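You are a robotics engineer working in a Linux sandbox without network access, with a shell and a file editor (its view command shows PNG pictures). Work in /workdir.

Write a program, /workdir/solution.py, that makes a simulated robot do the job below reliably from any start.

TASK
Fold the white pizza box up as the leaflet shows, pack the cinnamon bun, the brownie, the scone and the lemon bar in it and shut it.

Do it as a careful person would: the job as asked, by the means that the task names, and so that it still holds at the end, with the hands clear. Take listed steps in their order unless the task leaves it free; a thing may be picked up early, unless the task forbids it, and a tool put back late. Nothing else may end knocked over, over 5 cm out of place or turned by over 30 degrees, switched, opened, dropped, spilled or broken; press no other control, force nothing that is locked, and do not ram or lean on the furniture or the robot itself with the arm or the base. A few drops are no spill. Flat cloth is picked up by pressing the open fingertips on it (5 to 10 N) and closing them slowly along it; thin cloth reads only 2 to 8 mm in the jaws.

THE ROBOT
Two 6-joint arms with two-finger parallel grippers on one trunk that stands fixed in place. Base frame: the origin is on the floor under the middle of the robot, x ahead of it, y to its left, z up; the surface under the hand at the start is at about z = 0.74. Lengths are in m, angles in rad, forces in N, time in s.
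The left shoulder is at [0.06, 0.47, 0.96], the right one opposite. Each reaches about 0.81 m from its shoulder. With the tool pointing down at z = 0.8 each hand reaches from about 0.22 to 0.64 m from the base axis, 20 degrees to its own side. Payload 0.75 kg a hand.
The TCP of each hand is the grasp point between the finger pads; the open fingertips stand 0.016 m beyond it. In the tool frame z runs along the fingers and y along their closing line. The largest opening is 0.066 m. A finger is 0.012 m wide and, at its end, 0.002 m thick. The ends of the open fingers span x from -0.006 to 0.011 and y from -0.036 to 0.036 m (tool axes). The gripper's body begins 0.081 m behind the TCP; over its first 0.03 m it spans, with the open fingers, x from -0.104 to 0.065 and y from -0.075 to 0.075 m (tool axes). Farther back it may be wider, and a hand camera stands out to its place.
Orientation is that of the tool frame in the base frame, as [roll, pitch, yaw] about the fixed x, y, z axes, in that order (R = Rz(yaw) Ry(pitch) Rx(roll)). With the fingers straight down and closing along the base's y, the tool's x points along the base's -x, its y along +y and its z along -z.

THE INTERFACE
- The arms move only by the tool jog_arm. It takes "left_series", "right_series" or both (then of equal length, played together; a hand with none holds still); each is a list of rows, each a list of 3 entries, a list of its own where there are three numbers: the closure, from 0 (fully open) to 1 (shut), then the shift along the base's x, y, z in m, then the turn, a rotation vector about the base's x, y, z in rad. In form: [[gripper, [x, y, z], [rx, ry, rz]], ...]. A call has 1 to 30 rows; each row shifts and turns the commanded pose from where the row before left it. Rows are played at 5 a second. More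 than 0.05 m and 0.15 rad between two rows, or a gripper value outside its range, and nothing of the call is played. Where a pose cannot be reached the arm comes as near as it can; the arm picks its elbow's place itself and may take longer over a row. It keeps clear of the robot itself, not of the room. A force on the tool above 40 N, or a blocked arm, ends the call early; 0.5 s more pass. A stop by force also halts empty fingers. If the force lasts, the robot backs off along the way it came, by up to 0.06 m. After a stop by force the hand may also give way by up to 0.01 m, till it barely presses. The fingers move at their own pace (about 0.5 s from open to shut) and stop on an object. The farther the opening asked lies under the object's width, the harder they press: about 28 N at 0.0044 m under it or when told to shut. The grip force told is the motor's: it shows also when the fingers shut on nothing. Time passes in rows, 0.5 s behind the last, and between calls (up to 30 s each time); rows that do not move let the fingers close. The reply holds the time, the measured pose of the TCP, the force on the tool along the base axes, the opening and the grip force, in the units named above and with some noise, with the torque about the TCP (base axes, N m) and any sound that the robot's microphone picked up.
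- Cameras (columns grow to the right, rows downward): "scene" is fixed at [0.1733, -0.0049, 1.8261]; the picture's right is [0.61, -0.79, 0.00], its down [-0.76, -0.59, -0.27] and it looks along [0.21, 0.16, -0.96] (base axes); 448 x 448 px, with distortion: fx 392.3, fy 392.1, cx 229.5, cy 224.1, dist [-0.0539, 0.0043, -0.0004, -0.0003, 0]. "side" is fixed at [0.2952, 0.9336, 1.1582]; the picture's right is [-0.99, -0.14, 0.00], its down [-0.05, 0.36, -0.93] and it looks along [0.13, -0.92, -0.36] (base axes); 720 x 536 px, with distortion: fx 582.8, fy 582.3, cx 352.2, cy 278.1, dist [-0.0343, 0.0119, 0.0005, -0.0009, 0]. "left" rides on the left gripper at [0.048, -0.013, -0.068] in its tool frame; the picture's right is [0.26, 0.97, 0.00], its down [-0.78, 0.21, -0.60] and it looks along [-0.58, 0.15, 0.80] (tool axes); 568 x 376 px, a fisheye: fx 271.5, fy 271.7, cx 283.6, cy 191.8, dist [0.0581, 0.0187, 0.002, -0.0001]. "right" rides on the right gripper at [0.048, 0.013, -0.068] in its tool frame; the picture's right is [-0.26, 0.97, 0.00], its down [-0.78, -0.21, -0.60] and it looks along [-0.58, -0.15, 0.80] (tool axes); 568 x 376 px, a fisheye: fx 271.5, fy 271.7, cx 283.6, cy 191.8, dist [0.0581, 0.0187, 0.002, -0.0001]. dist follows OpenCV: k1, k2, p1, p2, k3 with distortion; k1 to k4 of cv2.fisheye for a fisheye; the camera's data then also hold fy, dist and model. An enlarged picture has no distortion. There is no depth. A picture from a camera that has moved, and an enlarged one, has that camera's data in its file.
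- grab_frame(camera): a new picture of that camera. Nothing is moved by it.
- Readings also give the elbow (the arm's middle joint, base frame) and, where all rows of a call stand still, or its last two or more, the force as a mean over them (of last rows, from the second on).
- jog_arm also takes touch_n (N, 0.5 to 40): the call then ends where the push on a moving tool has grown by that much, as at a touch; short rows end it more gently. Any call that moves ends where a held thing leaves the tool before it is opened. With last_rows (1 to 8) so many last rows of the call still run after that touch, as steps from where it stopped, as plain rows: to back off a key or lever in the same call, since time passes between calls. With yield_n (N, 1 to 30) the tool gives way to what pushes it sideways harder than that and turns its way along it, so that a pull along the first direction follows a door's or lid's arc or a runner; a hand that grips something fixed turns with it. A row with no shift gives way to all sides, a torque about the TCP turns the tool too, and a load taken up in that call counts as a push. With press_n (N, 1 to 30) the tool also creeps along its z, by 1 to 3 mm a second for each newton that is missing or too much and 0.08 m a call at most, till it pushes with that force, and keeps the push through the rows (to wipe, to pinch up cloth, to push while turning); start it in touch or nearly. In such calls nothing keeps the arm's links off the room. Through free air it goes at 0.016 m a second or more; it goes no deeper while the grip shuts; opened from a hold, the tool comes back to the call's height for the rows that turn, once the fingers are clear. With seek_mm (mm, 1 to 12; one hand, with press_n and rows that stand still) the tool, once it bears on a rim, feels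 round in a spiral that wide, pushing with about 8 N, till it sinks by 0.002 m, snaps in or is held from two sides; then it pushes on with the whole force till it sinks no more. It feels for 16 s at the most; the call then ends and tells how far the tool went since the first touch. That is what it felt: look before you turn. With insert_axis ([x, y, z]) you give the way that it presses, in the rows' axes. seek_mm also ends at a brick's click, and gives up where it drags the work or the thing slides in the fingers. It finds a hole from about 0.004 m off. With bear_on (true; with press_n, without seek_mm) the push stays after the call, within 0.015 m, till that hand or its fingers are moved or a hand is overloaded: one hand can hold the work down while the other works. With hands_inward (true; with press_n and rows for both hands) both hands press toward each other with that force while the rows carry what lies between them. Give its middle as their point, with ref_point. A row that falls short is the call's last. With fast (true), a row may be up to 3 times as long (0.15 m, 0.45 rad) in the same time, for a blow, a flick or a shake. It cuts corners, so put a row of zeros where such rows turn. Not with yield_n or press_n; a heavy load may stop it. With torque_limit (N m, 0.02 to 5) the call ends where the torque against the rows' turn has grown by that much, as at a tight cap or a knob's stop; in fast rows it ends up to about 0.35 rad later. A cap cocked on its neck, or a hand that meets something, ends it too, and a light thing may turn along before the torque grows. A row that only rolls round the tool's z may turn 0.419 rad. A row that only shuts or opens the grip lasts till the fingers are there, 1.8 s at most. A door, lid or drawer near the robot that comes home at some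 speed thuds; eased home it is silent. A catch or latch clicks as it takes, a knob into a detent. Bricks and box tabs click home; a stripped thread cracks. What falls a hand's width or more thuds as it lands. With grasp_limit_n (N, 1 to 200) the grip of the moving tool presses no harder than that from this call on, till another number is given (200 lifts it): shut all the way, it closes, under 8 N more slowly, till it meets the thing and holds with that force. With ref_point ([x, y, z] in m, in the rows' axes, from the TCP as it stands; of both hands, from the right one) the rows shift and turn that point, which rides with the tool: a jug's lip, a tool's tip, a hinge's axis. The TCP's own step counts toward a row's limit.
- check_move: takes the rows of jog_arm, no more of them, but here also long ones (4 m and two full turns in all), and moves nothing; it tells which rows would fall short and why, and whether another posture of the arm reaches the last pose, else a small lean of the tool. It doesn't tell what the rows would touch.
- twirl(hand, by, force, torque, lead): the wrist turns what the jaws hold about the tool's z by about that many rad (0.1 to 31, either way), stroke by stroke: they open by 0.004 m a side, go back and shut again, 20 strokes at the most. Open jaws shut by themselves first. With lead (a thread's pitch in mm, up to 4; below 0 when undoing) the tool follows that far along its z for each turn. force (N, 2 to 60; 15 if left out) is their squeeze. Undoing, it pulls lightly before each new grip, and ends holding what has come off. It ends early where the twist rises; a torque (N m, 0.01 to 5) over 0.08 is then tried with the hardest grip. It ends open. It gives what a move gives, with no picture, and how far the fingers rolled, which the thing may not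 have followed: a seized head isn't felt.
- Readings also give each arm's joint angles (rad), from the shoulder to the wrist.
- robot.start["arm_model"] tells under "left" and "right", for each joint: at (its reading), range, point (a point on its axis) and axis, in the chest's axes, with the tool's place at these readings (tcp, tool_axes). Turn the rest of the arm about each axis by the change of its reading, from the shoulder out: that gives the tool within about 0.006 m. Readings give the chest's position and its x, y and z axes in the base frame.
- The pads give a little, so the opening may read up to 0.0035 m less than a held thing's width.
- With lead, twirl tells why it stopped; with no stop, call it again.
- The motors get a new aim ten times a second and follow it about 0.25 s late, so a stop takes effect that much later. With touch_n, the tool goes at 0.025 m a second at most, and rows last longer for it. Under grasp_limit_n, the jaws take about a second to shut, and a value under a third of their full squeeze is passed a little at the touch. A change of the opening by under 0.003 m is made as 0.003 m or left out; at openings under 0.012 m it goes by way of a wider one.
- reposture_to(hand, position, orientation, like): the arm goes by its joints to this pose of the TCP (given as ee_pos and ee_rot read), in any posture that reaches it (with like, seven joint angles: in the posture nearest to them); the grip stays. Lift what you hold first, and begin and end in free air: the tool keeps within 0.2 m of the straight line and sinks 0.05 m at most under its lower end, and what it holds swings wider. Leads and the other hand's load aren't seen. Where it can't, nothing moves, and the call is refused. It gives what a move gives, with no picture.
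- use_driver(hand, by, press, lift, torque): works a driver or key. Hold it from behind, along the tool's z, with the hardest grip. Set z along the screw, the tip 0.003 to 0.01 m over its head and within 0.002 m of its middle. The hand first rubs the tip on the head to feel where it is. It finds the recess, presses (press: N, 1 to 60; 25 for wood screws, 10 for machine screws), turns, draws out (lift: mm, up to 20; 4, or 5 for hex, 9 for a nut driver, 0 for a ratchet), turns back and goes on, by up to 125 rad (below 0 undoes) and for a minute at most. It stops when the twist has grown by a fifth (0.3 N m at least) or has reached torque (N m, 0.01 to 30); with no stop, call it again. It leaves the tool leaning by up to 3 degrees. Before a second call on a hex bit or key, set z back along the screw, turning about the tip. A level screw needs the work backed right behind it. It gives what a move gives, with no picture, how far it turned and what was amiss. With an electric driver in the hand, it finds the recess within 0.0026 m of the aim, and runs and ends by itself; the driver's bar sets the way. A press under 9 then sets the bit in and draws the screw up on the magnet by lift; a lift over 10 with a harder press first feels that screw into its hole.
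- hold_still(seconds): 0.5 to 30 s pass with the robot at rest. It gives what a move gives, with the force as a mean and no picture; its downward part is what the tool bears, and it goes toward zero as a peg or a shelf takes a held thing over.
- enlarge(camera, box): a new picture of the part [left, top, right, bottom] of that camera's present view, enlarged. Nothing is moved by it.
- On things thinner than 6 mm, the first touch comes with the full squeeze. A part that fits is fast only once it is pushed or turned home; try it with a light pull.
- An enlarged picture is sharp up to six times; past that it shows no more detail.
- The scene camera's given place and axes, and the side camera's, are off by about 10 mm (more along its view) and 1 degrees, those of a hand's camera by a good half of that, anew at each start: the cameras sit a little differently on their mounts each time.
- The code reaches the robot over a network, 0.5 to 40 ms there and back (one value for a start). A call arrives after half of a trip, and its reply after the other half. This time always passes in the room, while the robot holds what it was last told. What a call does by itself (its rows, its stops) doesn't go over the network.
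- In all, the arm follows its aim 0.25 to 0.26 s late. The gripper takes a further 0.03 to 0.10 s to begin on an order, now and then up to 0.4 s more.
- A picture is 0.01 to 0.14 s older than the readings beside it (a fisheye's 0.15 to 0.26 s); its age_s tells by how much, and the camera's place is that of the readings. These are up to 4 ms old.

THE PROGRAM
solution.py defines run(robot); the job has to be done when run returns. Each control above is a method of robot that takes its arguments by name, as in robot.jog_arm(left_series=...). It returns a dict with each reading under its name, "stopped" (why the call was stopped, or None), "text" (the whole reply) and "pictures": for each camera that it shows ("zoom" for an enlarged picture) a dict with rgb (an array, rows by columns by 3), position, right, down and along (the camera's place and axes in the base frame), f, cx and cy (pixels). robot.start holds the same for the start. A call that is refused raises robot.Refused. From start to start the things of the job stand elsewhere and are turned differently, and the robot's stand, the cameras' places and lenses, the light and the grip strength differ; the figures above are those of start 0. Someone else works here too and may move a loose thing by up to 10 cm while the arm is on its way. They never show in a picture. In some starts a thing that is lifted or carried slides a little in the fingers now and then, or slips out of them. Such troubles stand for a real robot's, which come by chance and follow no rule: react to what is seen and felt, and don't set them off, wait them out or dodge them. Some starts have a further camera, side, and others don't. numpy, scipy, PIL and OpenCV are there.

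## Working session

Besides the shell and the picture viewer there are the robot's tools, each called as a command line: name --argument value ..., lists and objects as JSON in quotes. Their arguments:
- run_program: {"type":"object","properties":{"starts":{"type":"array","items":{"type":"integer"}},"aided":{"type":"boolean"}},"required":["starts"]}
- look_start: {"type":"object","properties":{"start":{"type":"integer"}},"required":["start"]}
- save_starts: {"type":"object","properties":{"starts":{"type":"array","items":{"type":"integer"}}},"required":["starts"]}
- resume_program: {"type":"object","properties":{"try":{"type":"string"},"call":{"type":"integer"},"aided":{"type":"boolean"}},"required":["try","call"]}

Start 0 reads:
clock: 0.0
left_ee_pos: [0.3628, 0.3507, 1.0736]
left_ee_rot: [3.135, -0.019, 3.141]
left_contact_force: [-0.6, -0.1, -0.5]
left_torque: [0.02, -0.02, -0.01]
left_opening: 0.0661
left_grip_force: 0.0
left_joint angles: [0.375, -0.099, 0.0, 1.639, 0.0, 1.621, 0.374]
left_elbow: [0.0879, 0.4587, 1.2641]
right_ee_pos: [0.3508, -0.0107, 0.9652]
right_ee_rot: [-3.122, -0.012, -3.133]
right_contact_force: [-0.8, -0.2, 0.4]
right_torque: [0.04, -0.01, -0.01]
right_opening: 0.0661
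right_grip_force: 0.0
right_joint angles: [1.005, 0.759, 0.0, 0.717, 0.0, 1.689, 0.997]
right_elbow: [0.194, -0.2591, 1.1368]
chest position: [0.0, -0.0002, 0.9601]
chest axes: [[1.0, 0.0, 0.0], [0.0, 1.0, 0.0], [0.0, 0.0, 1.0]]
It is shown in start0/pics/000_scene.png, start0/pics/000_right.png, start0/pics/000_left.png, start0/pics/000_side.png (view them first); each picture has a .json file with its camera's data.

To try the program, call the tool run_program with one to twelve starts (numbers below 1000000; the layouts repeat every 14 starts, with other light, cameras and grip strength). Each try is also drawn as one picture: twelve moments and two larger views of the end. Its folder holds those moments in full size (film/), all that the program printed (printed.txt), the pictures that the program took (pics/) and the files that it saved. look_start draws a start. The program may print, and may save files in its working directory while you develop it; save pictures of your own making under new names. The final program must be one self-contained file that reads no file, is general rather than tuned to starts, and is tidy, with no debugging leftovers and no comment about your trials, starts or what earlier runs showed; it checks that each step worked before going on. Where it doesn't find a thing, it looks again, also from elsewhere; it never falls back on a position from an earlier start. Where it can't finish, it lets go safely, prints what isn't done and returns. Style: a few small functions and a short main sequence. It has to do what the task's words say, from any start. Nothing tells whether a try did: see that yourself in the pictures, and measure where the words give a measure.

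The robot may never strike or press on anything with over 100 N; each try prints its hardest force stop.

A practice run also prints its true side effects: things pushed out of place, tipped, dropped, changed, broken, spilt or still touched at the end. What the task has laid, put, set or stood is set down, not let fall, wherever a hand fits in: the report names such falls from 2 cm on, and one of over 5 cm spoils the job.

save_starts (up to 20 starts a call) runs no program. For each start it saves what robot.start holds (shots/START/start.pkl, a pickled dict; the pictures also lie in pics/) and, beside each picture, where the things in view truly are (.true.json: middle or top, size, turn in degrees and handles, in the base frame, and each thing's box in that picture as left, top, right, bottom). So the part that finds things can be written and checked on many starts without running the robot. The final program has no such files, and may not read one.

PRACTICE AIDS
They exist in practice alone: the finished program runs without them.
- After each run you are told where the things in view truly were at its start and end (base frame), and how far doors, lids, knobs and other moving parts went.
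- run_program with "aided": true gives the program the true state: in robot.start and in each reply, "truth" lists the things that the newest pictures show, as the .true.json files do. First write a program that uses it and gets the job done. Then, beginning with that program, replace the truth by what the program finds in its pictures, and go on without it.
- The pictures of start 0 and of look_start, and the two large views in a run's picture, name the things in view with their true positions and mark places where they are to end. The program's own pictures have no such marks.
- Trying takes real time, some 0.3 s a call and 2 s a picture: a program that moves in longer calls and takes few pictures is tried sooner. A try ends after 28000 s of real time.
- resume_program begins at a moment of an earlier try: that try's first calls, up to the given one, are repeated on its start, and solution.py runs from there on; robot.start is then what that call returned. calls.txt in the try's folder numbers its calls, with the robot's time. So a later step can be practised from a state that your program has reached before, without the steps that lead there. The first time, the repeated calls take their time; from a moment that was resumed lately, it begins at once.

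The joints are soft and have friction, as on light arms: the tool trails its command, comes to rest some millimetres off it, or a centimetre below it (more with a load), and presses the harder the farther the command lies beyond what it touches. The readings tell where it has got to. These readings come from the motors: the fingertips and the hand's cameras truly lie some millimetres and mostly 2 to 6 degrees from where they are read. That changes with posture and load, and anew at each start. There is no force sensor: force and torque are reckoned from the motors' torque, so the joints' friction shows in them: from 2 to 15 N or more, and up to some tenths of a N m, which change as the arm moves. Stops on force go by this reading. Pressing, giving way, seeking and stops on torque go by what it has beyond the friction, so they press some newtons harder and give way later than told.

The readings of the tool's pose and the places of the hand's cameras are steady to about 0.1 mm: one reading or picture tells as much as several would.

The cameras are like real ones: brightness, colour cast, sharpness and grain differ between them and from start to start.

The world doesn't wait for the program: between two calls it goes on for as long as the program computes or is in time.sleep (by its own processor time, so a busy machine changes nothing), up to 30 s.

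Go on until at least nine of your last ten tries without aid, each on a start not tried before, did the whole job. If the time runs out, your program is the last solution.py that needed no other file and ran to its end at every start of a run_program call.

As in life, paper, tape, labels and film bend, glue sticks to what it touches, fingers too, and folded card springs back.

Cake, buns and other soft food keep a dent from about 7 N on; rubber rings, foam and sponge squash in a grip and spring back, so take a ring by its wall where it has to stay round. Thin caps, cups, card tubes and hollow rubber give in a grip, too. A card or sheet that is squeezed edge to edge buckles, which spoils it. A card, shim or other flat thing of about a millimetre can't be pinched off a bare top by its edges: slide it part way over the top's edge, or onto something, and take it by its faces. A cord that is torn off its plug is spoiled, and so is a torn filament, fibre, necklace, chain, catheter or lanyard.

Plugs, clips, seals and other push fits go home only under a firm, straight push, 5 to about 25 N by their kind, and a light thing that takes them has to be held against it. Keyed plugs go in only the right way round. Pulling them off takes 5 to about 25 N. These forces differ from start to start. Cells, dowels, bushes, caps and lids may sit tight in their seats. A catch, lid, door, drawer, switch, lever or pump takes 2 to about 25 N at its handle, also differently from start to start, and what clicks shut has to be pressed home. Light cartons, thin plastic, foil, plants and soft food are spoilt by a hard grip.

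```bash
cd /workdir; ls -laR . | head -50; cat start0/pics/*.json; nproc; free -g; python3 -c "import cv2, scipy, numpy; print(cv2.__version__, scipy.__version__, numpy.__version__)"
```

```text
.:
total 16
drwxr-xr-x  4 agent agent 4096 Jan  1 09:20 .
drwxr-xr-x 22 root  root  4096 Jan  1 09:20 ..
drwxr-xr-x  2 agent agent 4096 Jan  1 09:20 pics
drwxr-xr-x  3 agent agent 4096 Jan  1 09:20 start0

./pics:
total 8
drwxr-xr-x 2 agent agent 4096 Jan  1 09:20 .
drwxr-xr-x 4 agent agent 4096 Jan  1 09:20 ..

./start0:
total 12
drwxr-xr-x 3 agent agent 4096 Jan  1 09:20 .
drwxr-xr-x 4 agent agent 4096 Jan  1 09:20 ..
drwxr-xr-x 2 agent agent 4096 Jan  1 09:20 pics

./start0/pics:
total 1460
drwxr-xr-x 2 agent agent   4096 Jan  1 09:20 .
drwxr-xr-x 3 agent agent   4096 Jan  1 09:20 ..
-rw-r--r-- 1 agent agent    272 Jan  1  1970 000_left.json
-rw-r--r-- 1 agent agent 334768 Jan  1  1970 000_left.png
-rw-r--r-- 1 agent agent    274 Jan  1  1970 000_right.json
-rw-r--r-- 1 agent agent 286677 Jan  1  1970 000_right.png
-rw-r--r-- 1 agent agent    276 Jan  1  1970 000_scene.json
-rw-r--r-- 1 agent agent 333175 Jan  1  1970 000_scene.png
-rw-r--r-- 1 agent agent    277 Jan  1  1970 000_side.json
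-rw-r--r-- 1 agent agent 509901 Jan  1  1970 000_side.png
{"position": [0.316, 0.3385, 1.1432], "right": [-0.2552, 0.9668, 0.0137], "down": [0.7881, 0.1997, 0.5823], "along": [0.5602, 0.1594, -0.8129], "f": 271.5, "cx": 283.6, "cy": 191.8, "fy": 271.7, "dist": [0.0581, 0.0187, 0.002, -0.0001], "model": "fisheye", "age_s": 0.182}{"position": [0.3037, 0.0034, 1.0339], "right": [0.2473, 0.9686, -0.0215], "down": [0.7863, -0.1878, 0.5887], "along": [0.5663, -0.1625, -0.808], "f": 271.5, "cx": 283.6, "cy": 191.8, "fy": 271.7, "dist": [0.0581, 0.0187, 0.002, -0.0001], "model": "fisheye", "age_s": 0.181}{"position": [0.1733, -0.0049, 1.8261], "right": [0.6098, -0.7926, 0.0], "down": [-0.764, -0.5878, -0.266], "along": [0.2108, 0.1622, -0.964], "f": 392.3, "cx": 229.5, "cy": 224.1, "fy": 392.1, "dist": [-0.0539, 0.0043, -0.0004, -0.0003, 0], "model": "radial", "age_s": 0.102}{"position": [0.2952, 0.9336, 1.1582], "right": [-0.9897, -0.1429, 0.0], "down": [-0.0518, 0.3588, -0.932], "along": [0.1332, -0.9224, -0.3625], "f": 582.8, "cx": 352.2, "cy": 278.1, "fy": 582.3, "dist": [-0.0343, 0.0119, 0.0005, -0.0009, 0], "model": "radial", "age_s": 0.091}2
               total        used        free      shared  buff/cache   available
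Mem:               3           0           3           0           0           3
Swap:              0           0           0
4.12.0 1.16.1 2.3.5
```

View /workdir/start0/pics/000_scene.png

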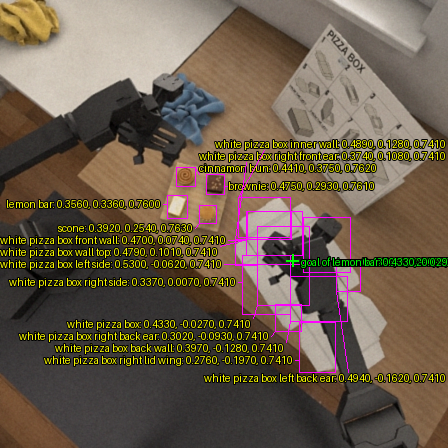

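View /workdir/start0/pics/000_side.png

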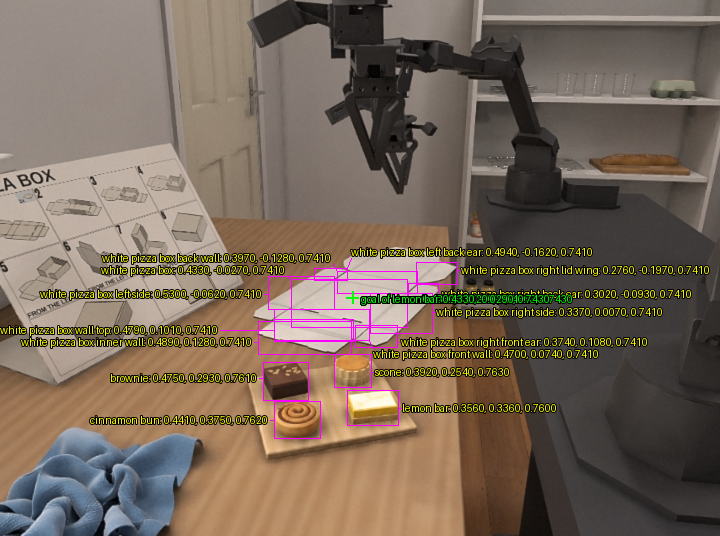

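View /workdir/start0/pics/000_right.png

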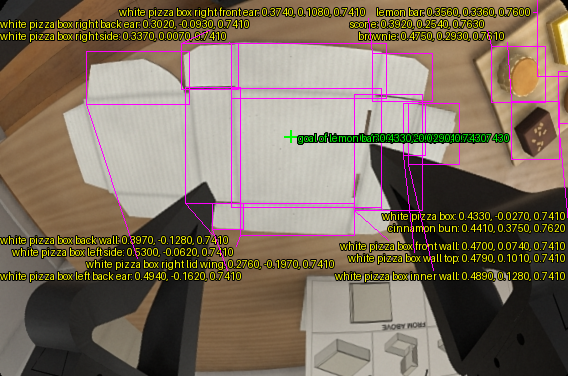

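View /workdir/start0/pics/000_left.png

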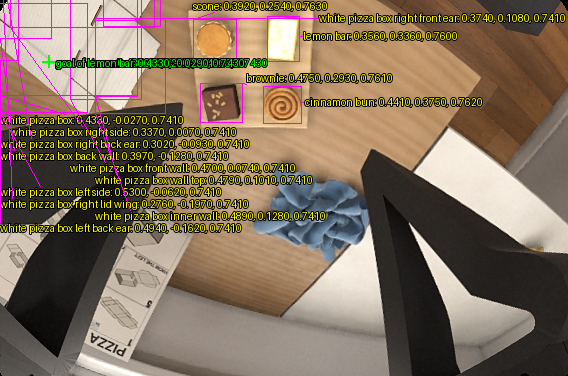

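save_starts --starts '[0,1,2,3,4,5,6,7,8,9,10,11,12,13]'

```text
shots/0: start.pkl, pics/000_scene.true.json, pics/000_right.true.json, pics/000_left.true.json, pics/000_side.true.json
shots/1: start.pkl, pics/000_scene.true.json, pics/000_right.true.json, pics/000_left.true.json, pics/000_side.true.json
shots/2: start.pkl, pics/000_scene.true.json, pics/000_right.true.json, pics/000_left.true.json, pics/000_side.true.json
shots/3: start.pkl, pics/000_scene.true.json, pics/000_right.true.json, pics/000_left.true.json, pics/000_side.true.json
shots/4: start.pkl, pics/000_scene.true.json, pics/000_right.true.json, pics/000_left.true.json, pics/000_side.true.json
shots/5: start.pkl, pics/000_scene.true.json, pics/000_right.true.json, pics/000_left.true.json, pics/000_side.true.json
shots/6: start.pkl, pics/000_scene.true.json, pics/000_right.true.json, pics/000_left.true.json, pics/000_side.true.json
shots/7: start.pkl, pics/000_scene.true.json, pics/000_right.true.json, pics/000_left.true.json, pics/000_side.true.json
shots/8: start.pkl, pics/000_scene.true.json, pics/000_right.true.json, pics/000_left.true.json, pics/000_side.true.json
shots/9: start.pkl, pics/000_scene.true.json, pics/000_right.true.json, pics/000_left.true.json, pics/000_side.true.json
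shots/10: start.pkl, pics/000_scene.true.json, pics/000_right.true.json, pics/000_left.true.json, pics/000_side.true.json
shots/11: start.pkl, pics/000_scene.true.json, pics/000_right.true.json, pics/000_left.true.json, pics/000_side.true.json
shots/12: start.pkl, pics/000_scene.true.json, pics/000_right.true.json, pics/000_left.true.json, pics/000_side.true.json
shots/13: start.pkl, pics/000_scene.true.json, pics/000_right.true.json, pics/000_left.true.json, pics/000_side.true.json
```

```bash
cd /workdir; ls shots/0 shots/0/pics; cat shots/0/pics/000_scene.true.json; echo; cat shots/0/pics/000_right.true.json; echo; python3 -c "
import pickle
d=pickle.load(open('shots/0/start.pkl','rb'))
for k,v in d.items():
    if k=='pictures':
        for c,p in v.items(): print(c,{a:(b.shape if a=='rgb' else b) for a,b in p.items()})
    else: print(k,v)
"
```

```text
shots/0:
pics
start.pkl

shots/0/pics:
000_left.json
000_left.png
000_left.true.json
000_right.json
000_right.png
000_right.true.json
000_scene.json
000_scene.png
000_scene.true.json
000_side.json
000_side.png
000_side.true.json
{"time_s": 0.0, "things": [{"name": "white pizza box", "centre": [0.433, -0.027, 0.741], "size": [0.153, 0.163, 0.003], "yaw": 160.0, "tilt": 0, "foot_top_z": [0.74, 0.743], "box": [257, 226, 309, 305]}, {"name": "cinnamon bun", "centre": [0.441, 0.375, 0.762], "size": [0.054, 0.054, 0.025], "yaw": 114.0, "tilt": 0, "foot_top_z": [0.75, 0.775], "box": [176, 167, 195, 186]}, {"name": "white pizza box inside", "top": [0.433, -0.029, 0.743], "size": [0.126, 0.126], "yaw": 160.0}, {"name": "brownie", "centre": [0.475, 0.293, 0.761], "size": [0.048, 0.048, 0.023], "yaw": 120.0, "tilt": 0, "foot_top_z": [0.75, 0.772], "box": [206, 174, 224, 194]}, {"name": "scone", "centre": [0.392, 0.254, 0.763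], "size": [0.049, 0.049, 0.027], "yaw": 134.0, "tilt": 0, "foot_top_z": [0.75, 0.777], "box": [199, 205, 216, 223]}, {"name": "lemon bar", "centre": [0.356, 0.336, 0.76], "size": [0.056, 0.038, 0.019], "yaw": -161.0, "tilt": 0, "foot_top_z": [0.75, 0.769], "box": [167, 195, 187, 218]}, {"name": "white pizza box right side", "centre": [0.337, 0.007, 0.741], "moves": "turns", "axis": [0.34, 0.94, 0.0], "pivot": [0.361, -0.002, 0.741], "now": -0.0, "shut_open": [90.0, 0.0], "box": [242, 255, 290, 314]}, {"name": "white pizza box right back ear", "centre": [0.302, -0.093, 0.741], "handles": [[0.298, -0.116, 0.741]], "moves": "turns", "axis": [-0.94, 0.34, 0.0], "pivot": [0.31, -0.066, 0.741], "now": 0.0, "shut_open": [90.0, 0.0], "box": [275, 304, 301, 331]}, {"name": "white pizza box back wall", "centre": [0.397, -0.128, 0.741], "moves": "turns", "axis": [-0.94, 0.34, 0.0], "pivot": [0.406, -0.104, 0.741], "now": -0.0, "shut_open": [90.0, 0.0], "box": [290, 276, 347, 321]}, {"name": "white pizza box right front ear", "centre": [0.374, 0.108, 0.741], "handles": [[0.385, 0.128, 0.741]], "moves": "turns", "axis": [0.94, -0.34, 0.0], "pivot": [0.363, 0.081, 0.741], "now": -0.0, "shut_open": [90.0, 0.0], "box": [235, 239, 257, 265]}, {"name": "white pizza box front wall", "centre": [0.47, 0.074, 0.741], "moves": "turns", "axis": [0.94, -0.34, 0.0], "pivot": [0.461, 0.05, 0.741], "now": -0.0, "shut_open": [90.0, 0.0], "box": [246, 211, 302, 255]}, {"name": "white pizza box wall top", "centre": [0.479, 0.101, 0.741], "moves": "turns", "axis": [0.94, -0.34, 0.0], "pivot": [0.478, 0.098, 0.741], "now": -0.0, "shut_open": [90.0, 0.0], "box": [247, 211, 291, 239]}, {"name": "white pizza box left side", "centre": [0.53, -0.062, 0.741], "moves": "turns", "axis": [-0.34, -0.94, 0.0], "pivot":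 [0.506, -0.053, 0.741], "now": -0.0, "shut_open": [90.0, 0.0], "box": [303, 217, 350, 272]}, {"name": "white pizza box right lid wing", "centre": [0.276, -0.197, 0.741], "handles": [[0.257, -0.203, 0.741]], "moves": "turns", "axis": [0.34, 0.94, 0.0], "pivot": [0.295, -0.2, 0.741], "now": 0.0, "shut_open": [90.0, 0.0], "box": [299, 322, 335, 372]}, {"name": "white pizza box inner wall", "centre": [0.489, 0.128, 0.741], "handles": [[0.495, 0.144, 0.741]], "moves": "turns", "axis": [0.94, -0.34, 0.0], "pivot": [0.48, 0.104, 0.741], "now": 0.0, "shut_open": [90.0, 0.0], "box": [238, 197, 290, 237]}, {"name": "white pizza box left back ear", "centre": [0.494, -0.162, 0.741], "handles": [[0.477, -0.179, 0.741]], "moves": "turns", "axis": [-0.94, 0.34, 0.0], "pivot": [0.504, -0.135, 0.741], "now": 0.0, "shut_open": [90.0, 0.0], "box": [336, 264, 360, 291]}]}
{"time_s": 0.0, "things": [{"name": "white pizza box", "centre": [0.433, -0.027, 0.741], "size": [0.153, 0.163, 0.003], "yaw": 160.0, "tilt": 0, "foot_top_z": [0.74, 0.743], "box": [231, 88, 381, 207]}, {"name": "cinnamon bun", "centre": [0.441, 0.375, 0.762], "size": [0.054, 0.054, 0.025], "yaw": 114.0, "tilt": 0, "foot_top_z": [0.75, 0.775], "box": [558, 71, 600, 123]}, {"name": "white pizza box inside", "top": [0.433, -0.029, 0.743], "size": [0.126, 0.126], "yaw": 160.0}, {"name": "brownie", "centre": [0.475, 0.293, 0.761], "size": [0.048, 0.048, 0.023], "yaw": 120.0, "tilt": 0, "foot_top_z": [0.75, 0.772], "box": [511, 101, 559, 159]}, {"name": "scone", "centre": [0.392, 0.254, 0.763], "size": [0.049, 0.049, 0.027], "yaw": 134.0, "tilt": 0, "foot_top_z": [0.75, 0.777], "box": [491, 46, 545, 102]}, {"name": "lemon bar", "centre": [0.356, 0.336, 0.76], "size": [0.056, 0.038, 0.019], "yaw": -161.0, "tilt": 0, "foot_top_z":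 [0.75, 0.769], "box": [537, -4, 593, 76]}, {"name": "white pizza box right side", "centre": [0.337, 0.007, 0.741], "moves": "turns", "axis": [0.34, 0.94, 0.0], "pivot": [0.361, -0.002, 0.741], "now": -0.0, "shut_open": [90.0, 0.0], "box": [231, 43, 386, 98]}, {"name": "white pizza box right back ear", "centre": [0.302, -0.093, 0.741], "handles": [[0.298, -0.116, 0.741]], "moves": "turns", "axis": [-0.94, 0.34, 0.0], "pivot": [0.31, -0.066, 0.741], "now": 0.0, "shut_open": [90.0, 0.0], "box": [181, 43, 238, 89]}, {"name": "white pizza box back wall", "centre": [0.397, -0.128, 0.741], "moves": "turns", "axis": [-0.94, 0.34, 0.0], "pivot": [0.406, -0.104, 0.741], "now": -0.0, "shut_open": [90.0, 0.0], "box": [185, 87, 240, 203]}, {"name": "white pizza box right front ear", "centre": [0.374, 0.108, 0.741], "handles": [[0.385, 0.128, 0.741]], "moves": "turns", "axis": [0.94, -0.34, 0.0], "pivot": [0.363, 0.081, 0.741], "now": -0.0, "shut_open": [90.0, 0.0], "box": [372, 53, 432, 101]}, {"name": "white pizza box front wall", "centre": [0.47, 0.074, 0.741], "moves": "turns", "axis": [0.94, -0.34, 0.0], "pivot": [0.461, 0.05, 0.741], "now": -0.0, "shut_open": [90.0, 0.0], "box": [354, 94, 422, 210]}, {"name": "white pizza box wall top", "centre": [0.479, 0.101, 0.741], "moves": "turns", "axis": [0.94, -0.34, 0.0], "pivot": [0.478, 0.098, 0.741], "now": -0.0, "shut_open": [90.0, 0.0], "box": [403, 103, 425, 155]}, {"name": "white pizza box left side", "centre": [0.53, -0.062, 0.741], "moves": "turns", "axis": [-0.34, -0.94, 0.0], "pivot": [0.506, -0.053, 0.741], "now": -0.0, "shut_open": [90.0, 0.0], "box": [240, 203, 354, 235]}, {"name": "white pizza box right lid wing", "centre": [0.276, -0.197, 0.741], "handles": [[0.257, -0.203, 0.741]], "moves": "turns", "axis": [0.34, 0.94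, 0.0], "pivot": [0.295, -0.2, 0.741], "now": 0.0, "shut_open": [90.0, 0.0], "box": [86, 51, 189, 104]}, {"name": "white pizza box inner wall", "centre": [0.489, 0.128, 0.741], "handles": [[0.495, 0.144, 0.741]], "moves": "turns", "axis": [0.94, -0.34, 0.0], "pivot": [0.48, 0.104, 0.741], "now": 0.0, "shut_open": [90.0, 0.0], "box": [408, 103, 459, 164]}, {"name": "white pizza box left back ear", "centre": [0.494, -0.162, 0.741], "handles": [[0.477, -0.179, 0.741]], "moves": "turns", "axis": [-0.94, 0.34, 0.0], "pivot": [0.504, -0.135, 0.741], "now": 0.0, "shut_open": [90.0, 0.0], "box": [212, 203, 243, 229]}]}
stopped None
text clock: 0.0
left_ee_pos: [0.3628, 0.3507, 1.0736]
left_ee_rot: [3.135, -0.019, 3.141]
left_contact_force: [-0.6, -0.1, -0.5]
left_torque: [0.02, -0.02, -0.01]
left_opening: 0.0661
left_grip_force: 0.0
left_joint angles: [0.375, -0.099, 0.0, 1.639, 0.0, 1.621, 0.374]
left_elbow: [0.0879, 0.4587, 1.2641]
right_ee_pos: [0.3508, -0.0107, 0.9652]
right_ee_rot: [-3.122, -0.012, -3.133]
right_contact_force: [-0.8, -0.2, 0.4]
right_torque: [0.04, -0.01, -0.01]
right_opening: 0.0661
right_grip_force: 0.0
right_joint angles: [1.005, 0.759, 0.0, 0.717, 0.0, 1.689, 0.997]
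right_elbow: [0.194, -0.2591, 1.1368]
chest position: [0.0, -0.0002, 0.9601]
chest axes: [[1.0, 0.0, 0.0], [0.0, 1.0, 0.0], [0.0, 0.0, 1.0]]
clock 0.0
left_ee_pos [0.3628, 0.3507, 1.0736]
left_ee_rot [3.135, -0.019, 3.141]
left_contact_force [-0.6, -0.1, -0.5]
left_torque [0.02, -0.02, -0.01]
left_opening 0.0661
left_grip_force 0.0
left_joint angles [0.375, -0.099, 0.0, 1.639, 0.0, 1.621, 0.374]
left_elbow [0.0879, 0.4587, 1.2641]
right_ee_pos [0.3508, -0.0107, 0.9652]
right_ee_rot [-3.122, -0.012, -3.133]
right_contact_force [-0.8, -0.2, 0.4]
right_torque [0.04, -0.01, -0.01]
right_opening 0.0661
right_grip_force 0.0
right_joint angles [1.005, 0.759, 0.0, 0.717, 0.0, 1.689, 0.997]
right_elbow [0.194, -0.2591, 1.1368]
chest position [0.0, -0.0002, 0.9601]
chest axes [[1.0, 0.0, 0.0], [0.0, 1.0, 0.0], [0.0, 0.0, 1.0]]
scene {'position': array([ 0.1733, -0.0049,  1.8261]), 'right': array([ 0.6098, -0.7926,  0.    ]), 'down': array([-0.764 , -0.5878, -0.266 ]), 'along': array([ 0.2108,  0.1622, -0.964 ]), 'f': 392.3, 'cx': 229.5, 'cy': 224.1, 'fy': 392.1, 'dist': array([-0.0539,  0.0043, -0.0004, -0.0003,  0.    ]), 'model': 'radial', 'age_s': 0.102, 'rgb': (448, 448, 3)}
right {'position': array([0.3037, 0.0034, 1.0339]), 'right': array([ 0.2473,  0.9686, -0.0215]), 'down': array([ 0.7863, -0.1878,  0.5887]), 'along': array([ 0.5663, -0.1625, -0.808 ]), 'f': 271.5, 'cx': 283.6, 'cy': 191.8, 'fy': 271.7, 'dist': array([ 0.0581,  0.0187,  0.002 , -0.0001]), 'model': 'fisheye', 'age_s': 0.181, 'rgb': (376, 568, 3)}
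left {'position': array([0.316 , 0.3385, 1.1432]), 'right': array([-0.2552,  0.9668,  0.0137]), 'down': array([0.7881, 0.1997, 0.5823]), 'along': array([ 0.5602,  0.1594, -0.8129]), 'f': 271.5, 'cx': 283.6, 'cy': 191.8, 'fy': 271.7, 'dist': array([ 0.0581,  0.0187,  0.002 , -0.0001]), 'model': 'fisheye', 'age_s': 0.182, 'rgb': (376, 568, 3)}
side {'position': array([0.2952, 0.9336, 1.1582]), 'right': array([-0.9897, -0.1429,  0.    ]), 'down': array([-0.0518,  0.3588, -0.932 ]), 'along': array([ 0.1332, -0.9224, -0.3625]), 'f': 582.8, 'cx': 352.2, 'cy': 278.1, 'fy': 582.3, 'dist': array([-0.0343,  0.0119,  0.0005, -0.0009,  0.    ]), 'model': 'radial', 'age_s': 0.091, 'rgb': (536, 720, 3)}
arm_model {'left': {'at': [0.37472, -0.09896, 0.0, 1.63939, 0.00052, 1.62176, 0.37333], 'range': [[-3.05433, 3.05433], [-1.81514, 1.22173], [0.0, 0.0], [0.03491, 3.10669], [-3.05433, 3.05433], [-1.8326, 2.19911], [-3.05433, 3.05433]], 'point': [[0.06, 0.47, -0.048], [0.06, 0.47, 0.0], [0.06, 0.47, 0.0], [0.0876, 0.4592, 0.3044], [0.2736, 0.386, 0.3105], [0.3666, 0.3494, 0.3135], [0.3646, 0.3502, 0.2088]], 'axis': [[0.0, 0.0, -1.0], [0.366, 0.9306, 0.0], [0.0, 0.0, 0.0], [0.366, 0.9306, 0.0], [-0.9302, 0.3658, -0.0303], [0.366, 0.9306, -0.0006], [0.0194, -0.007, 0.9998]], 'slides': [False, False, False, False, False, False, False], 'tcp': [0.3628, 0.3508, 0.1138], 'tool_axes': [[-0.9998, 0.0004, 0.0186], [0.0005, 1.0, 0.007], [-0.0186, 0.007, -0.9998]]}, 'right': {'at': [1.00618, 0.75887, 0.0, 0.71733, 0.0007, 1.68948, 0.99676], 'range': [[-3.05433, 3.05433], [-1.81514, 1.22173], [0.0, 0.0], [0.03491, 3.10669], [-3.05433, 3.05433], [-1.8326, 2.19911], [-3.05433, 3.05433]], 'point': [[0.06, -0.47, -0.0481], [0.06, -0.47, 0.0], [0.06, -0.47, 0.0], [0.1936, -0.2591, 0.1767], [0.3001, -0.0909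, 0.1956], [0.3534, -0.0068, 0.205], [0.352, -0.0089, 0.1003]], 'axis': [[0.0, 0.0, 1.0], [-0.8448, 0.5351, 0.0], [0.0, 0.0, 0.0], [-0.8448, 0.5351, 0.0], [0.5327, 0.841, 0.0944], [-0.8448, 0.5351, 0.0007], [-0.0135, -0.02, -0.9997]], 'slides': [False, False, False, False, False, False, False], 'tcp': [0.3508, -0.0108, 0.0053], 'tool_axes': [[-0.9999, -0.0086, 0.0129], [-0.0088, 0.9998, -0.0199], [-0.0127, -0.02, -0.9997]]}}
```

```bash
cd /workdir; mkdir -p tmp; python3 -c "
import pickle, numpy as np, cv2
ims=[]
for s in range(14):
    d=pickle.load(open(f'shots/{s}/start.pkl','rb'))
    im=d['pictures']['scene']['rgb'][:,:,::-1].copy()
    print(s,im.shape,list(d['pictures']), d['left_ee_pos'], d['right_ee_pos'], d['chest position'])
    cv2.putText(im,str(s),(5,25),0,0.8,(0,0,255),2)
    ims.append(cv2.resize(im,(448,448)))
ims+= [ims[0]*0]*2
cv2.imwrite('tmp/m.png',np.vstack([np.hstack(ims[i*4:i*4+4]) for i in range(4)]))
"
```

```text
0 (448, 448, 3) ['scene', 'right', 'left', 'side'] [0.3628, 0.3507, 1.0736] [0.3508, -0.0107, 0.9652] [0.0, -0.0002, 0.9601]
1 (448, 448, 3) ['scene', 'right', 'left', 'side'] [0.3479, 0.4634, 1.0692] [0.2861, -0.0067, 0.9443] [0.0001, -0.0001, 0.96]
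2 (448, 448, 3) ['scene', 'right', 'left', 'side'] [0.3376, 0.4674, 0.9687] [0.2866, 0.007, 0.9961] [0.0003, -0.0, 0.96]
3 (448, 448, 3) ['scene', 'right', 'left', 'side'] [0.3684, 0.4203, 1.0268] [0.3505, -0.0228, 1.0159] [0.0, 0.0001, 0.9603]
4 (448, 448, 3) ['scene', 'right', 'left', 'side'] [0.4403, 0.3806, 1.0214] [0.2862, 0.0176, 0.9757] [0.0001, -0.0002, 0.96]
5 (448, 448, 3) ['scene', 'right', 'left', 'side'] [0.3786, 0.3217, 0.9806] [0.2842, -0.0477, 1.0647] [-0.0001, -0.0001, 0.96]
6 (448, 448, 3) ['scene', 'right', 'left', 'side'] [0.3216, 0.2673, 1.072] [0.2875, 0.0006, 1.037] [-0.0, 0.0001, 0.96]
7 (448, 448, 3) ['scene', 'right', 'left', 'side'] [0.3253, 0.3429, 1.0648] [0.2842, -0.0455, 1.0581] [-0.0, -0.0, 0.96]
8 (448, 448, 3) ['scene', 'right', 'left', 'side'] [0.3362, 0.1079, 0.99] [0.3286, -0.1288, 1.0518] [-0.0001, -0.0, 0.9598]
9 (448, 448, 3) ['scene', 'right', 'left', 'side'] [0.3357, 0.1089, 1.0193] [0.3747, -0.1844, 0.9924] [0.0, 0.0002, 0.9599]
10 (448, 448, 3) ['scene', 'right', 'left', 'side'] [0.3479, 0.0541, 0.9667] [0.3397, -0.2434, 1.0267] [0.0001, -0.0001, 0.9598]
11 (448, 448, 3) ['scene', 'right', 'left', 'side'] [0.3104, 0.485, 1.043] [0.2822, 0.0485, 0.9421] [-0.0, -0.0, 0.9601]
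12 (448, 448, 3) ['scene', 'right', 'left', 'side'] [0.4312, 0.2541, 0.9762] [0.2703, -0.1018, 1.0655] [0.0002, -0.0001, 0.9598]
13 (448, 448, 3) ['scene', 'right', 'left', 'side'] [0.397, 0.4207, 1.062] [0.2859, 0.016, 0.9429] [0.0, 0.0, 0.96]
```

View /workdir/tmp/m.png

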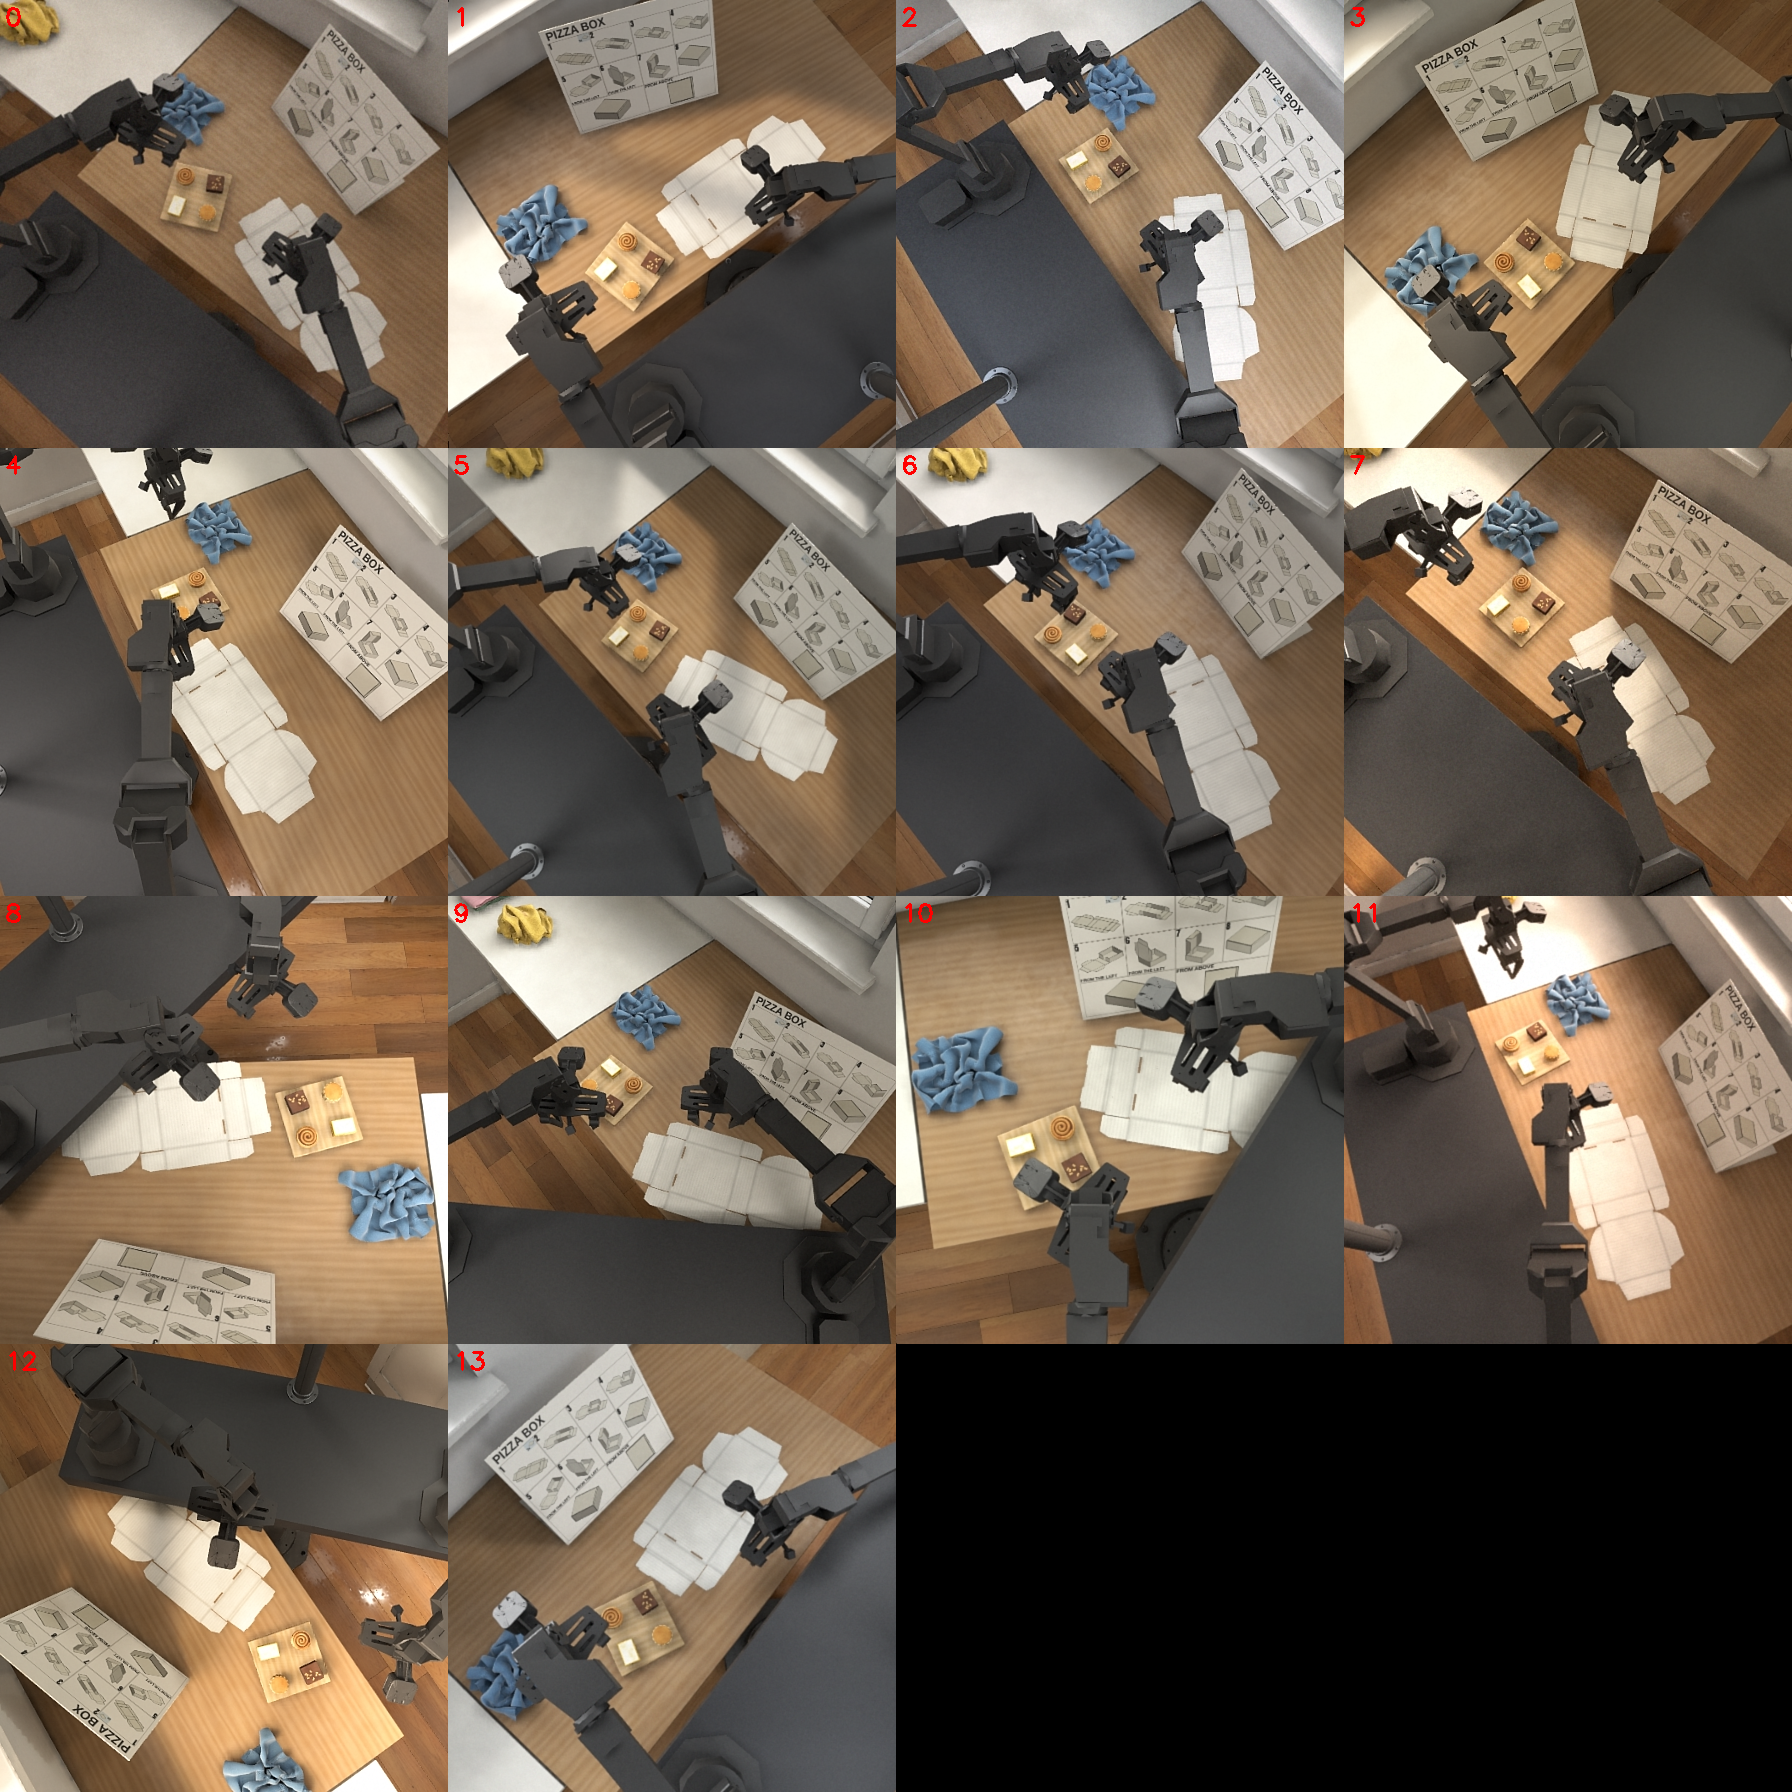

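```bash
cd /workdir; python3 -c "
import json,glob
for s in range(14):
    th={}
    for f in glob.glob(f'shots/{s}/pics/*.true.json'):
        for t in json.load(open(f))['things']: th[t['name']]=t
    print('---',s)
    for n in ['white pizza box','white pizza box inside','cinnamon bun','brownie','scone','lemon bar']:
        t=th.get(n)
        if t: print('  ',n,t.get('centre',t.get('top')),t['size'],t['yaw'],t.get('foot_top_z'))
    print('  ',[n.replace('white pizza box ','') for n in th if n not in ['white pizza box','white pizza box inside','cinnamon bun','brownie','scone','lemon bar']])
"
```

```text
--- 0
   white pizza box [0.433, -0.027, 0.741] [0.153, 0.163, 0.003] 160.0 [0.74, 0.743]
   white pizza box inside [0.433, -0.029, 0.743] [0.126, 0.126] 160.0 None
   cinnamon bun [0.441, 0.375, 0.762] [0.054, 0.054, 0.025] 114.0 [0.75, 0.775]
   brownie [0.475, 0.293, 0.761] [0.048, 0.048, 0.023] 120.0 [0.75, 0.772]
   scone [0.392, 0.254, 0.763] [0.049, 0.049, 0.027] 134.0 [0.75, 0.777]
   lemon bar [0.356, 0.336, 0.76] [0.056, 0.038, 0.019] -161.0 [0.75, 0.769]
   ['right side', 'right back ear', 'back wall', 'right front ear', 'front wall', 'wall top', 'left side', 'right lid wing', 'inner wall', 'left back ear']
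--- 1
   white pizza box [0.39, 0.006, 0.741] [0.153, 0.163, 0.003] 180.0 [0.74, 0.743]
   white pizza box inside [0.39, 0.004, 0.743] [0.126, 0.126] 180.0 None
   cinnamon bun [0.442, 0.301, 0.762] [0.054, 0.054, 0.025] 17.0 [0.75, 0.775]
   brownie [0.356, 0.277, 0.761] [0.048, 0.048, 0.023] 23.0 [0.75, 0.772]
   scone [0.328, 0.365, 0.763] [0.049, 0.049, 0.027] 37.0 [0.75, 0.777]
   lemon bar [0.414, 0.39, 0.76] [0.056, 0.038, 0.019] 102.0 [0.75, 0.769]
   ['right side', 'right back ear', 'right front ear', 'back wall', 'front wall', 'wall top', 'right lid wing', 'left side', 'inner wall', 'lid']
--- 2
   white pizza box [0.418, -0.05, 0.741] [0.153, 0.163, 0.003] 150.0 [0.74, 0.743]
   white pizza box inside [0.417, -0.051, 0.743] [0.126, 0.126] 150.0 None
   cinnamon bun [0.378, 0.405, 0.762] [0.054, 0.054, 0.025] 90.0 [0.75, 0.775]
   brownie [0.376, 0.316, 0.761] [0.048, 0.048, 0.023] 96.0 [0.75, 0.772]
   scone [0.284, 0.315, 0.763] [0.049, 0.049, 0.027] 110.0 [0.75, 0.777]
   lemon bar [0.285, 0.404, 0.76] [0.056, 0.038, 0.019] 175.0 [0.75, 0.769]
   ['bun board', 'right side', 'right back ear', 'towel', 'right front ear', 'back wall', 'front wall', 'right lid wing', 'wall top', 'inner wall']
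--- 3
   white pizza box [0.4, -0.003, 0.741] [0.153, 0.163, 0.003] -151.0 [0.74, 0.743]
   white pizza box inside [0.401, -0.004, 0.743] [0.126, 0.126] -151.0 None
   cinnamon bun [0.485, 0.324, 0.762] [0.054, 0.054, 0.025] 89.0 [0.75, 0.775]
   brownie [0.481, 0.235, 0.761] [0.048, 0.048, 0.023] 95.0 [0.75, 0.772]
   scone [0.389, 0.236, 0.763] [0.049, 0.049, 0.027] 109.0 [0.75, 0.777]
   lemon bar [0.392, 0.325, 0.76] [0.056, 0.038, 0.019] 174.0 [0.75, 0.769]
   ['right side', 'right front ear', 'front wall', 'right back ear', 'back wall', 'wall top', 'left side', 'bun board', 'inner wall', 'left front ear']
--- 4
   white pizza box [0.369, -0.051, 0.741] [0.153, 0.163, 0.003] -174.0 [0.74, 0.743]
   white pizza box inside [0.369, -0.053, 0.743] [0.126, 0.126] -174.0 None
   cinnamon bun [0.473, 0.325, 0.762] [0.054, 0.054, 0.025] 91.0 [0.75, 0.775]
   brownie [0.473, 0.236, 0.761] [0.048, 0.048, 0.023] 97.0 [0.75, 0.772]
   scone [0.381, 0.233, 0.763] [0.049, 0.049, 0.027] 111.0 [0.75, 0.777]
   lemon bar [0.38, 0.322, 0.76] [0.056, 0.038, 0.019] 176.0 [0.75, 0.769]
   ['right front ear', 'front wall', 'right side', 'wall top', 'inner wall', 'left front ear', 'bun board', 'right back ear', 'left side', 'back wall']
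--- 5
   white pizza box [0.471, -0.064, 0.741] [0.153, 0.163, 0.003] -162.0 [0.74, 0.743]
   white pizza box inside [0.471, -0.066, 0.743] [0.126, 0.126] -162.0 None
   cinnamon bun [0.458, 0.333, 0.762] [0.054, 0.054, 0.025] 99.0 [0.75, 0.775]
   brownie [0.47, 0.245, 0.761] [0.048, 0.048, 0.023] 105.0 [0.75, 0.772]
   scone [0.379, 0.229, 0.763] [0.049, 0.049, 0.027] 119.0 [0.75, 0.777]
   lemon bar [0.366, 0.317, 0.76] [0.056, 0.038, 0.019] -176.0 [0.75, 0.769]
   ['bun board', 'right front ear', 'inner wall', 'right side', 'wall top', 'front wall', 'towel', 'right back ear', 'left front ear', 'back wall']
--- 6
   white pizza box [0.449, -0.088, 0.741] [0.153, 0.163, 0.003] 157.0 [0.74, 0.743]
   white pizza box inside [0.448, -0.09, 0.743] [0.126, 0.126] 157.0 None
   cinnamon bun [0.328, 0.352, 0.762] [0.054, 0.054, 0.025] -176.0 [0.75, 0.775]
   brownie [0.417, 0.355, 0.761] [0.048, 0.048, 0.023] -170.0 [0.75, 0.772]
   scone [0.424, 0.264, 0.763] [0.049, 0.049, 0.027] -156.0 [0.75, 0.777]
   lemon bar [0.335, 0.259, 0.76] [0.056, 0.038, 0.019] -91.0 [0.75, 0.769]
   ['right side', 'right front ear', 'right back ear', 'bun board', 'front wall', 'wall top', 'back wall', 'inner wall', 'right lid wing', 'left side']
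--- 7
   white pizza box [0.447, -0.067, 0.741] [0.153, 0.163, 0.003] 160.0 [0.74, 0.743]
   white pizza box inside [0.446, -0.068, 0.743] [0.126, 0.126] 160.0 None
   cinnamon bun [0.484, 0.341, 0.762] [0.054, 0.054, 0.025] 87.0 [0.75, 0.775]
   brownie [0.478, 0.252, 0.761] [0.048, 0.048, 0.023] 93.0 [0.75, 0.772]
   scone [0.386, 0.256, 0.763] [0.049, 0.049, 0.027] 107.0 [0.75, 0.777]
   lemon bar [0.391, 0.345, 0.76] [0.056, 0.038, 0.019] 172.0 [0.75, 0.769]
   ['right side', 'right back ear', 'bun board', 'right front ear', 'back wall', 'right lid wing', 'front wall', 'wall top', 'lid', 'inner wall']
--- 8
   white pizza box [0.35, -0.124, 0.741] [0.153, 0.163, 0.003] 142.0 [0.74, 0.743]
   white pizza box inside [0.349, -0.125, 0.743] [0.126, 0.126] 142.0 None
   cinnamon bun [0.597, 0.025, 0.762] [0.054, 0.054, 0.025] -32.0 [0.75, 0.775]
   brownie [0.522, 0.074, 0.761] [0.048, 0.048, 0.023] -26.0 [0.75, 0.772]
   scone [0.57, 0.152, 0.763] [0.049, 0.049, 0.027] -12.0 [0.75, 0.777]
   lemon bar [0.645, 0.104, 0.76] [0.056, 0.038, 0.019] 53.0 [0.75, 0.769]
   ['right front ear', 'inner wall', 'wall top', 'front wall', 'right side', 'back wall', 'left side', 'right back ear', 'left back ear', 'bun board']
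--- 9
   white pizza box [0.325, -0.183, 0.741] [0.153, 0.163, 0.003] 167.0 [0.74, 0.743]
   white pizza box inside [0.325, -0.185, 0.743] [0.126, 0.126] 167.0 None
   cinnamon bun [0.576, 0.044, 0.762] [0.054, 0.054, 0.025] -36.0 [0.75, 0.775]
   brownie [0.506, 0.098, 0.761] [0.048, 0.048, 0.023] -30.0 [0.75, 0.772]
   scone [0.559, 0.173, 0.763] [0.049, 0.049, 0.027] -16.0 [0.75, 0.777]
   lemon bar [0.631, 0.12, 0.76] [0.056, 0.038, 0.019] 49.0 [0.75, 0.769]
   ['left side', 'front wall', 'left front ear', 'back wall', 'left back ear', 'wall top', 'right side', 'inner wall', 'right front ear', 'right back ear']
--- 10
   white pizza box [0.37, -0.252, 0.741] [0.153, 0.163, 0.003] 115.0 [0.74, 0.743]
   white pizza box inside [0.368, -0.252, 0.743] [0.126, 0.126] 115.0 None
   cinnamon bun [0.512, -0.048, 0.762] [0.054, 0.054, 0.025] -34.0 [0.75, 0.775]
   brownie [0.44, 0.004, 0.761] [0.048, 0.048, 0.023] -28.0 [0.75, 0.772]
   scone [0.49, 0.081, 0.763] [0.049, 0.049, 0.027] -14.0 [0.75, 0.777]
   lemon bar [0.563, 0.03, 0.76] [0.056, 0.038, 0.019] 51.0 [0.75, 0.769]
   ['bun board', 'right front ear', 'right side', 'back wall', 'right back ear', 'left side', 'front wall', 'left back ear', 'wall top', 'left front ear']
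--- 11
   white pizza box [0.386, -0.029, 0.741] [0.153, 0.163, 0.003] 171.0 [0.74, 0.743]
   white pizza box inside [0.386, -0.03, 0.743] [0.126, 0.126] 171.0 None
   cinnamon bun [0.267, 0.449, 0.762] [0.054, 0.054, 0.025] -171.0 [0.75, 0.775]
   brownie [0.355, 0.46, 0.761] [0.048, 0.048, 0.023] -165.0 [0.75, 0.772]
   scone [0.37, 0.37, 0.763] [0.049, 0.049, 0.027] -151.0 [0.75, 0.777]
   lemon bar [0.282, 0.357, 0.76] [0.056, 0.038, 0.019] -86.0 [0.75, 0.769]
   ['right front ear', 'right side', 'front wall', 'wall top', 'inner wall', 'right back ear', 'back wall', 'left front ear', 'left side', 'bun board']
--- 12
   white pizza box [0.332, -0.161, 0.741] [0.153, 0.163, 0.003] 153.0 [0.74, 0.743]
   white pizza box inside [0.331, -0.163, 0.743] [0.126, 0.126] 153.0 None
   cinnamon bun [0.471, 0.129, 0.762] [0.054, 0.054, 0.025] -150.0 [0.75, 0.775]
   brownie [0.549, 0.171, 0.761] [0.048, 0.048, 0.023] -144.0 [0.75, 0.772]
   scone [0.596, 0.092, 0.763] [0.049, 0.049, 0.027] -130.0 [0.75, 0.777]
   lemon bar [0.518, 0.049, 0.76] [0.056, 0.038, 0.019] -65.0 [0.75, 0.769]
   ['bun board', 'right side', 'right front ear', 'front wall', 'right back ear', 'wall top', 'back wall', 'inner wall', 'left side', 'left front ear']
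--- 13
   white pizza box [0.459, 0.002, 0.741] [0.153, 0.163, 0.003] -176.0 [0.74, 0.743]
   white pizza box inside [0.459, 0.001, 0.743] [0.126, 0.126] -176.0 None
   cinnamon bun [0.468, 0.335, 0.762] [0.054, 0.054, 0.025] 66.0 [0.75, 0.775]
   brownie [0.431, 0.254, 0.761] [0.048, 0.048, 0.023] 72.0 [0.75, 0.772]
   scone [0.346, 0.289, 0.763] [0.049, 0.049, 0.027] 86.0 [0.75, 0.777]
   lemon bar [0.382, 0.371, 0.76] [0.056, 0.038, 0.019] 151.0 [0.75, 0.769]
   ['right side', 'right front ear', 'right back ear', 'front wall', 'wall top', 'back wall', 'inner wall', 'right lid wing', 'bun board', 'left side']
```

```bash
cd /workdir; cat > solution.py <<'EOF'
import numpy as np, cv2, pickle
def run(robot):
    def sv(n, r, cam):
        p = r['pictures'][cam]
        cv2.imwrite(n+'.png', p['rgb'][:,:,::-1])
        pickle.dump(p, open(n+'.pkl','wb'))
    print(robot.start.get('truth'))
    r = robot.jog_arm(right_series=[[0,[0,-0.04,0.01],[0,0,0]]]*10)
    print(r['text']); print(list(r.keys()), list(r['pictures']))
    r = robot.enlarge(camera='scene', box=[90,0,270,140]); sv('leaf', r, 'zoom'); print(r['text'])
    r = robot.enlarge(camera='scene', box=[90,10,180,100]); sv('leaf1', r, 'zoom')
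    r = robot.enlarge(camera='scene', box=[175,0,265,90]); sv('leaf2', r, 'zoom')
    r = robot.enlarge(camera='scene', box=[110,50,200,140]); sv('leaf3', r, 'zoom')
    r = robot.enlarge(camera='scene', box=[180,35,270,125]); sv('leaf4', r, 'zoom')
    r = robot.enlarge(camera='scene', box=[195,90,395,290]); sv('blank', r, 'zoom')
    r = robot.enlarge(camera='scene', box=[200,160,300,260]); sv('blank1', r, 'zoom')
    r = robot.enlarge(camera='scene', box=[290,105,390,205]); sv('blank2', r, 'zoom')
    r = robot.grab_frame(camera='side'); sv('side', r, 'side')
    r = robot.enlarge(camera='side', box=[220,220,520,420]); sv('side1', r, 'zoom')
    print(r.get('truth'))
EOF
```

```text
(no output)
```

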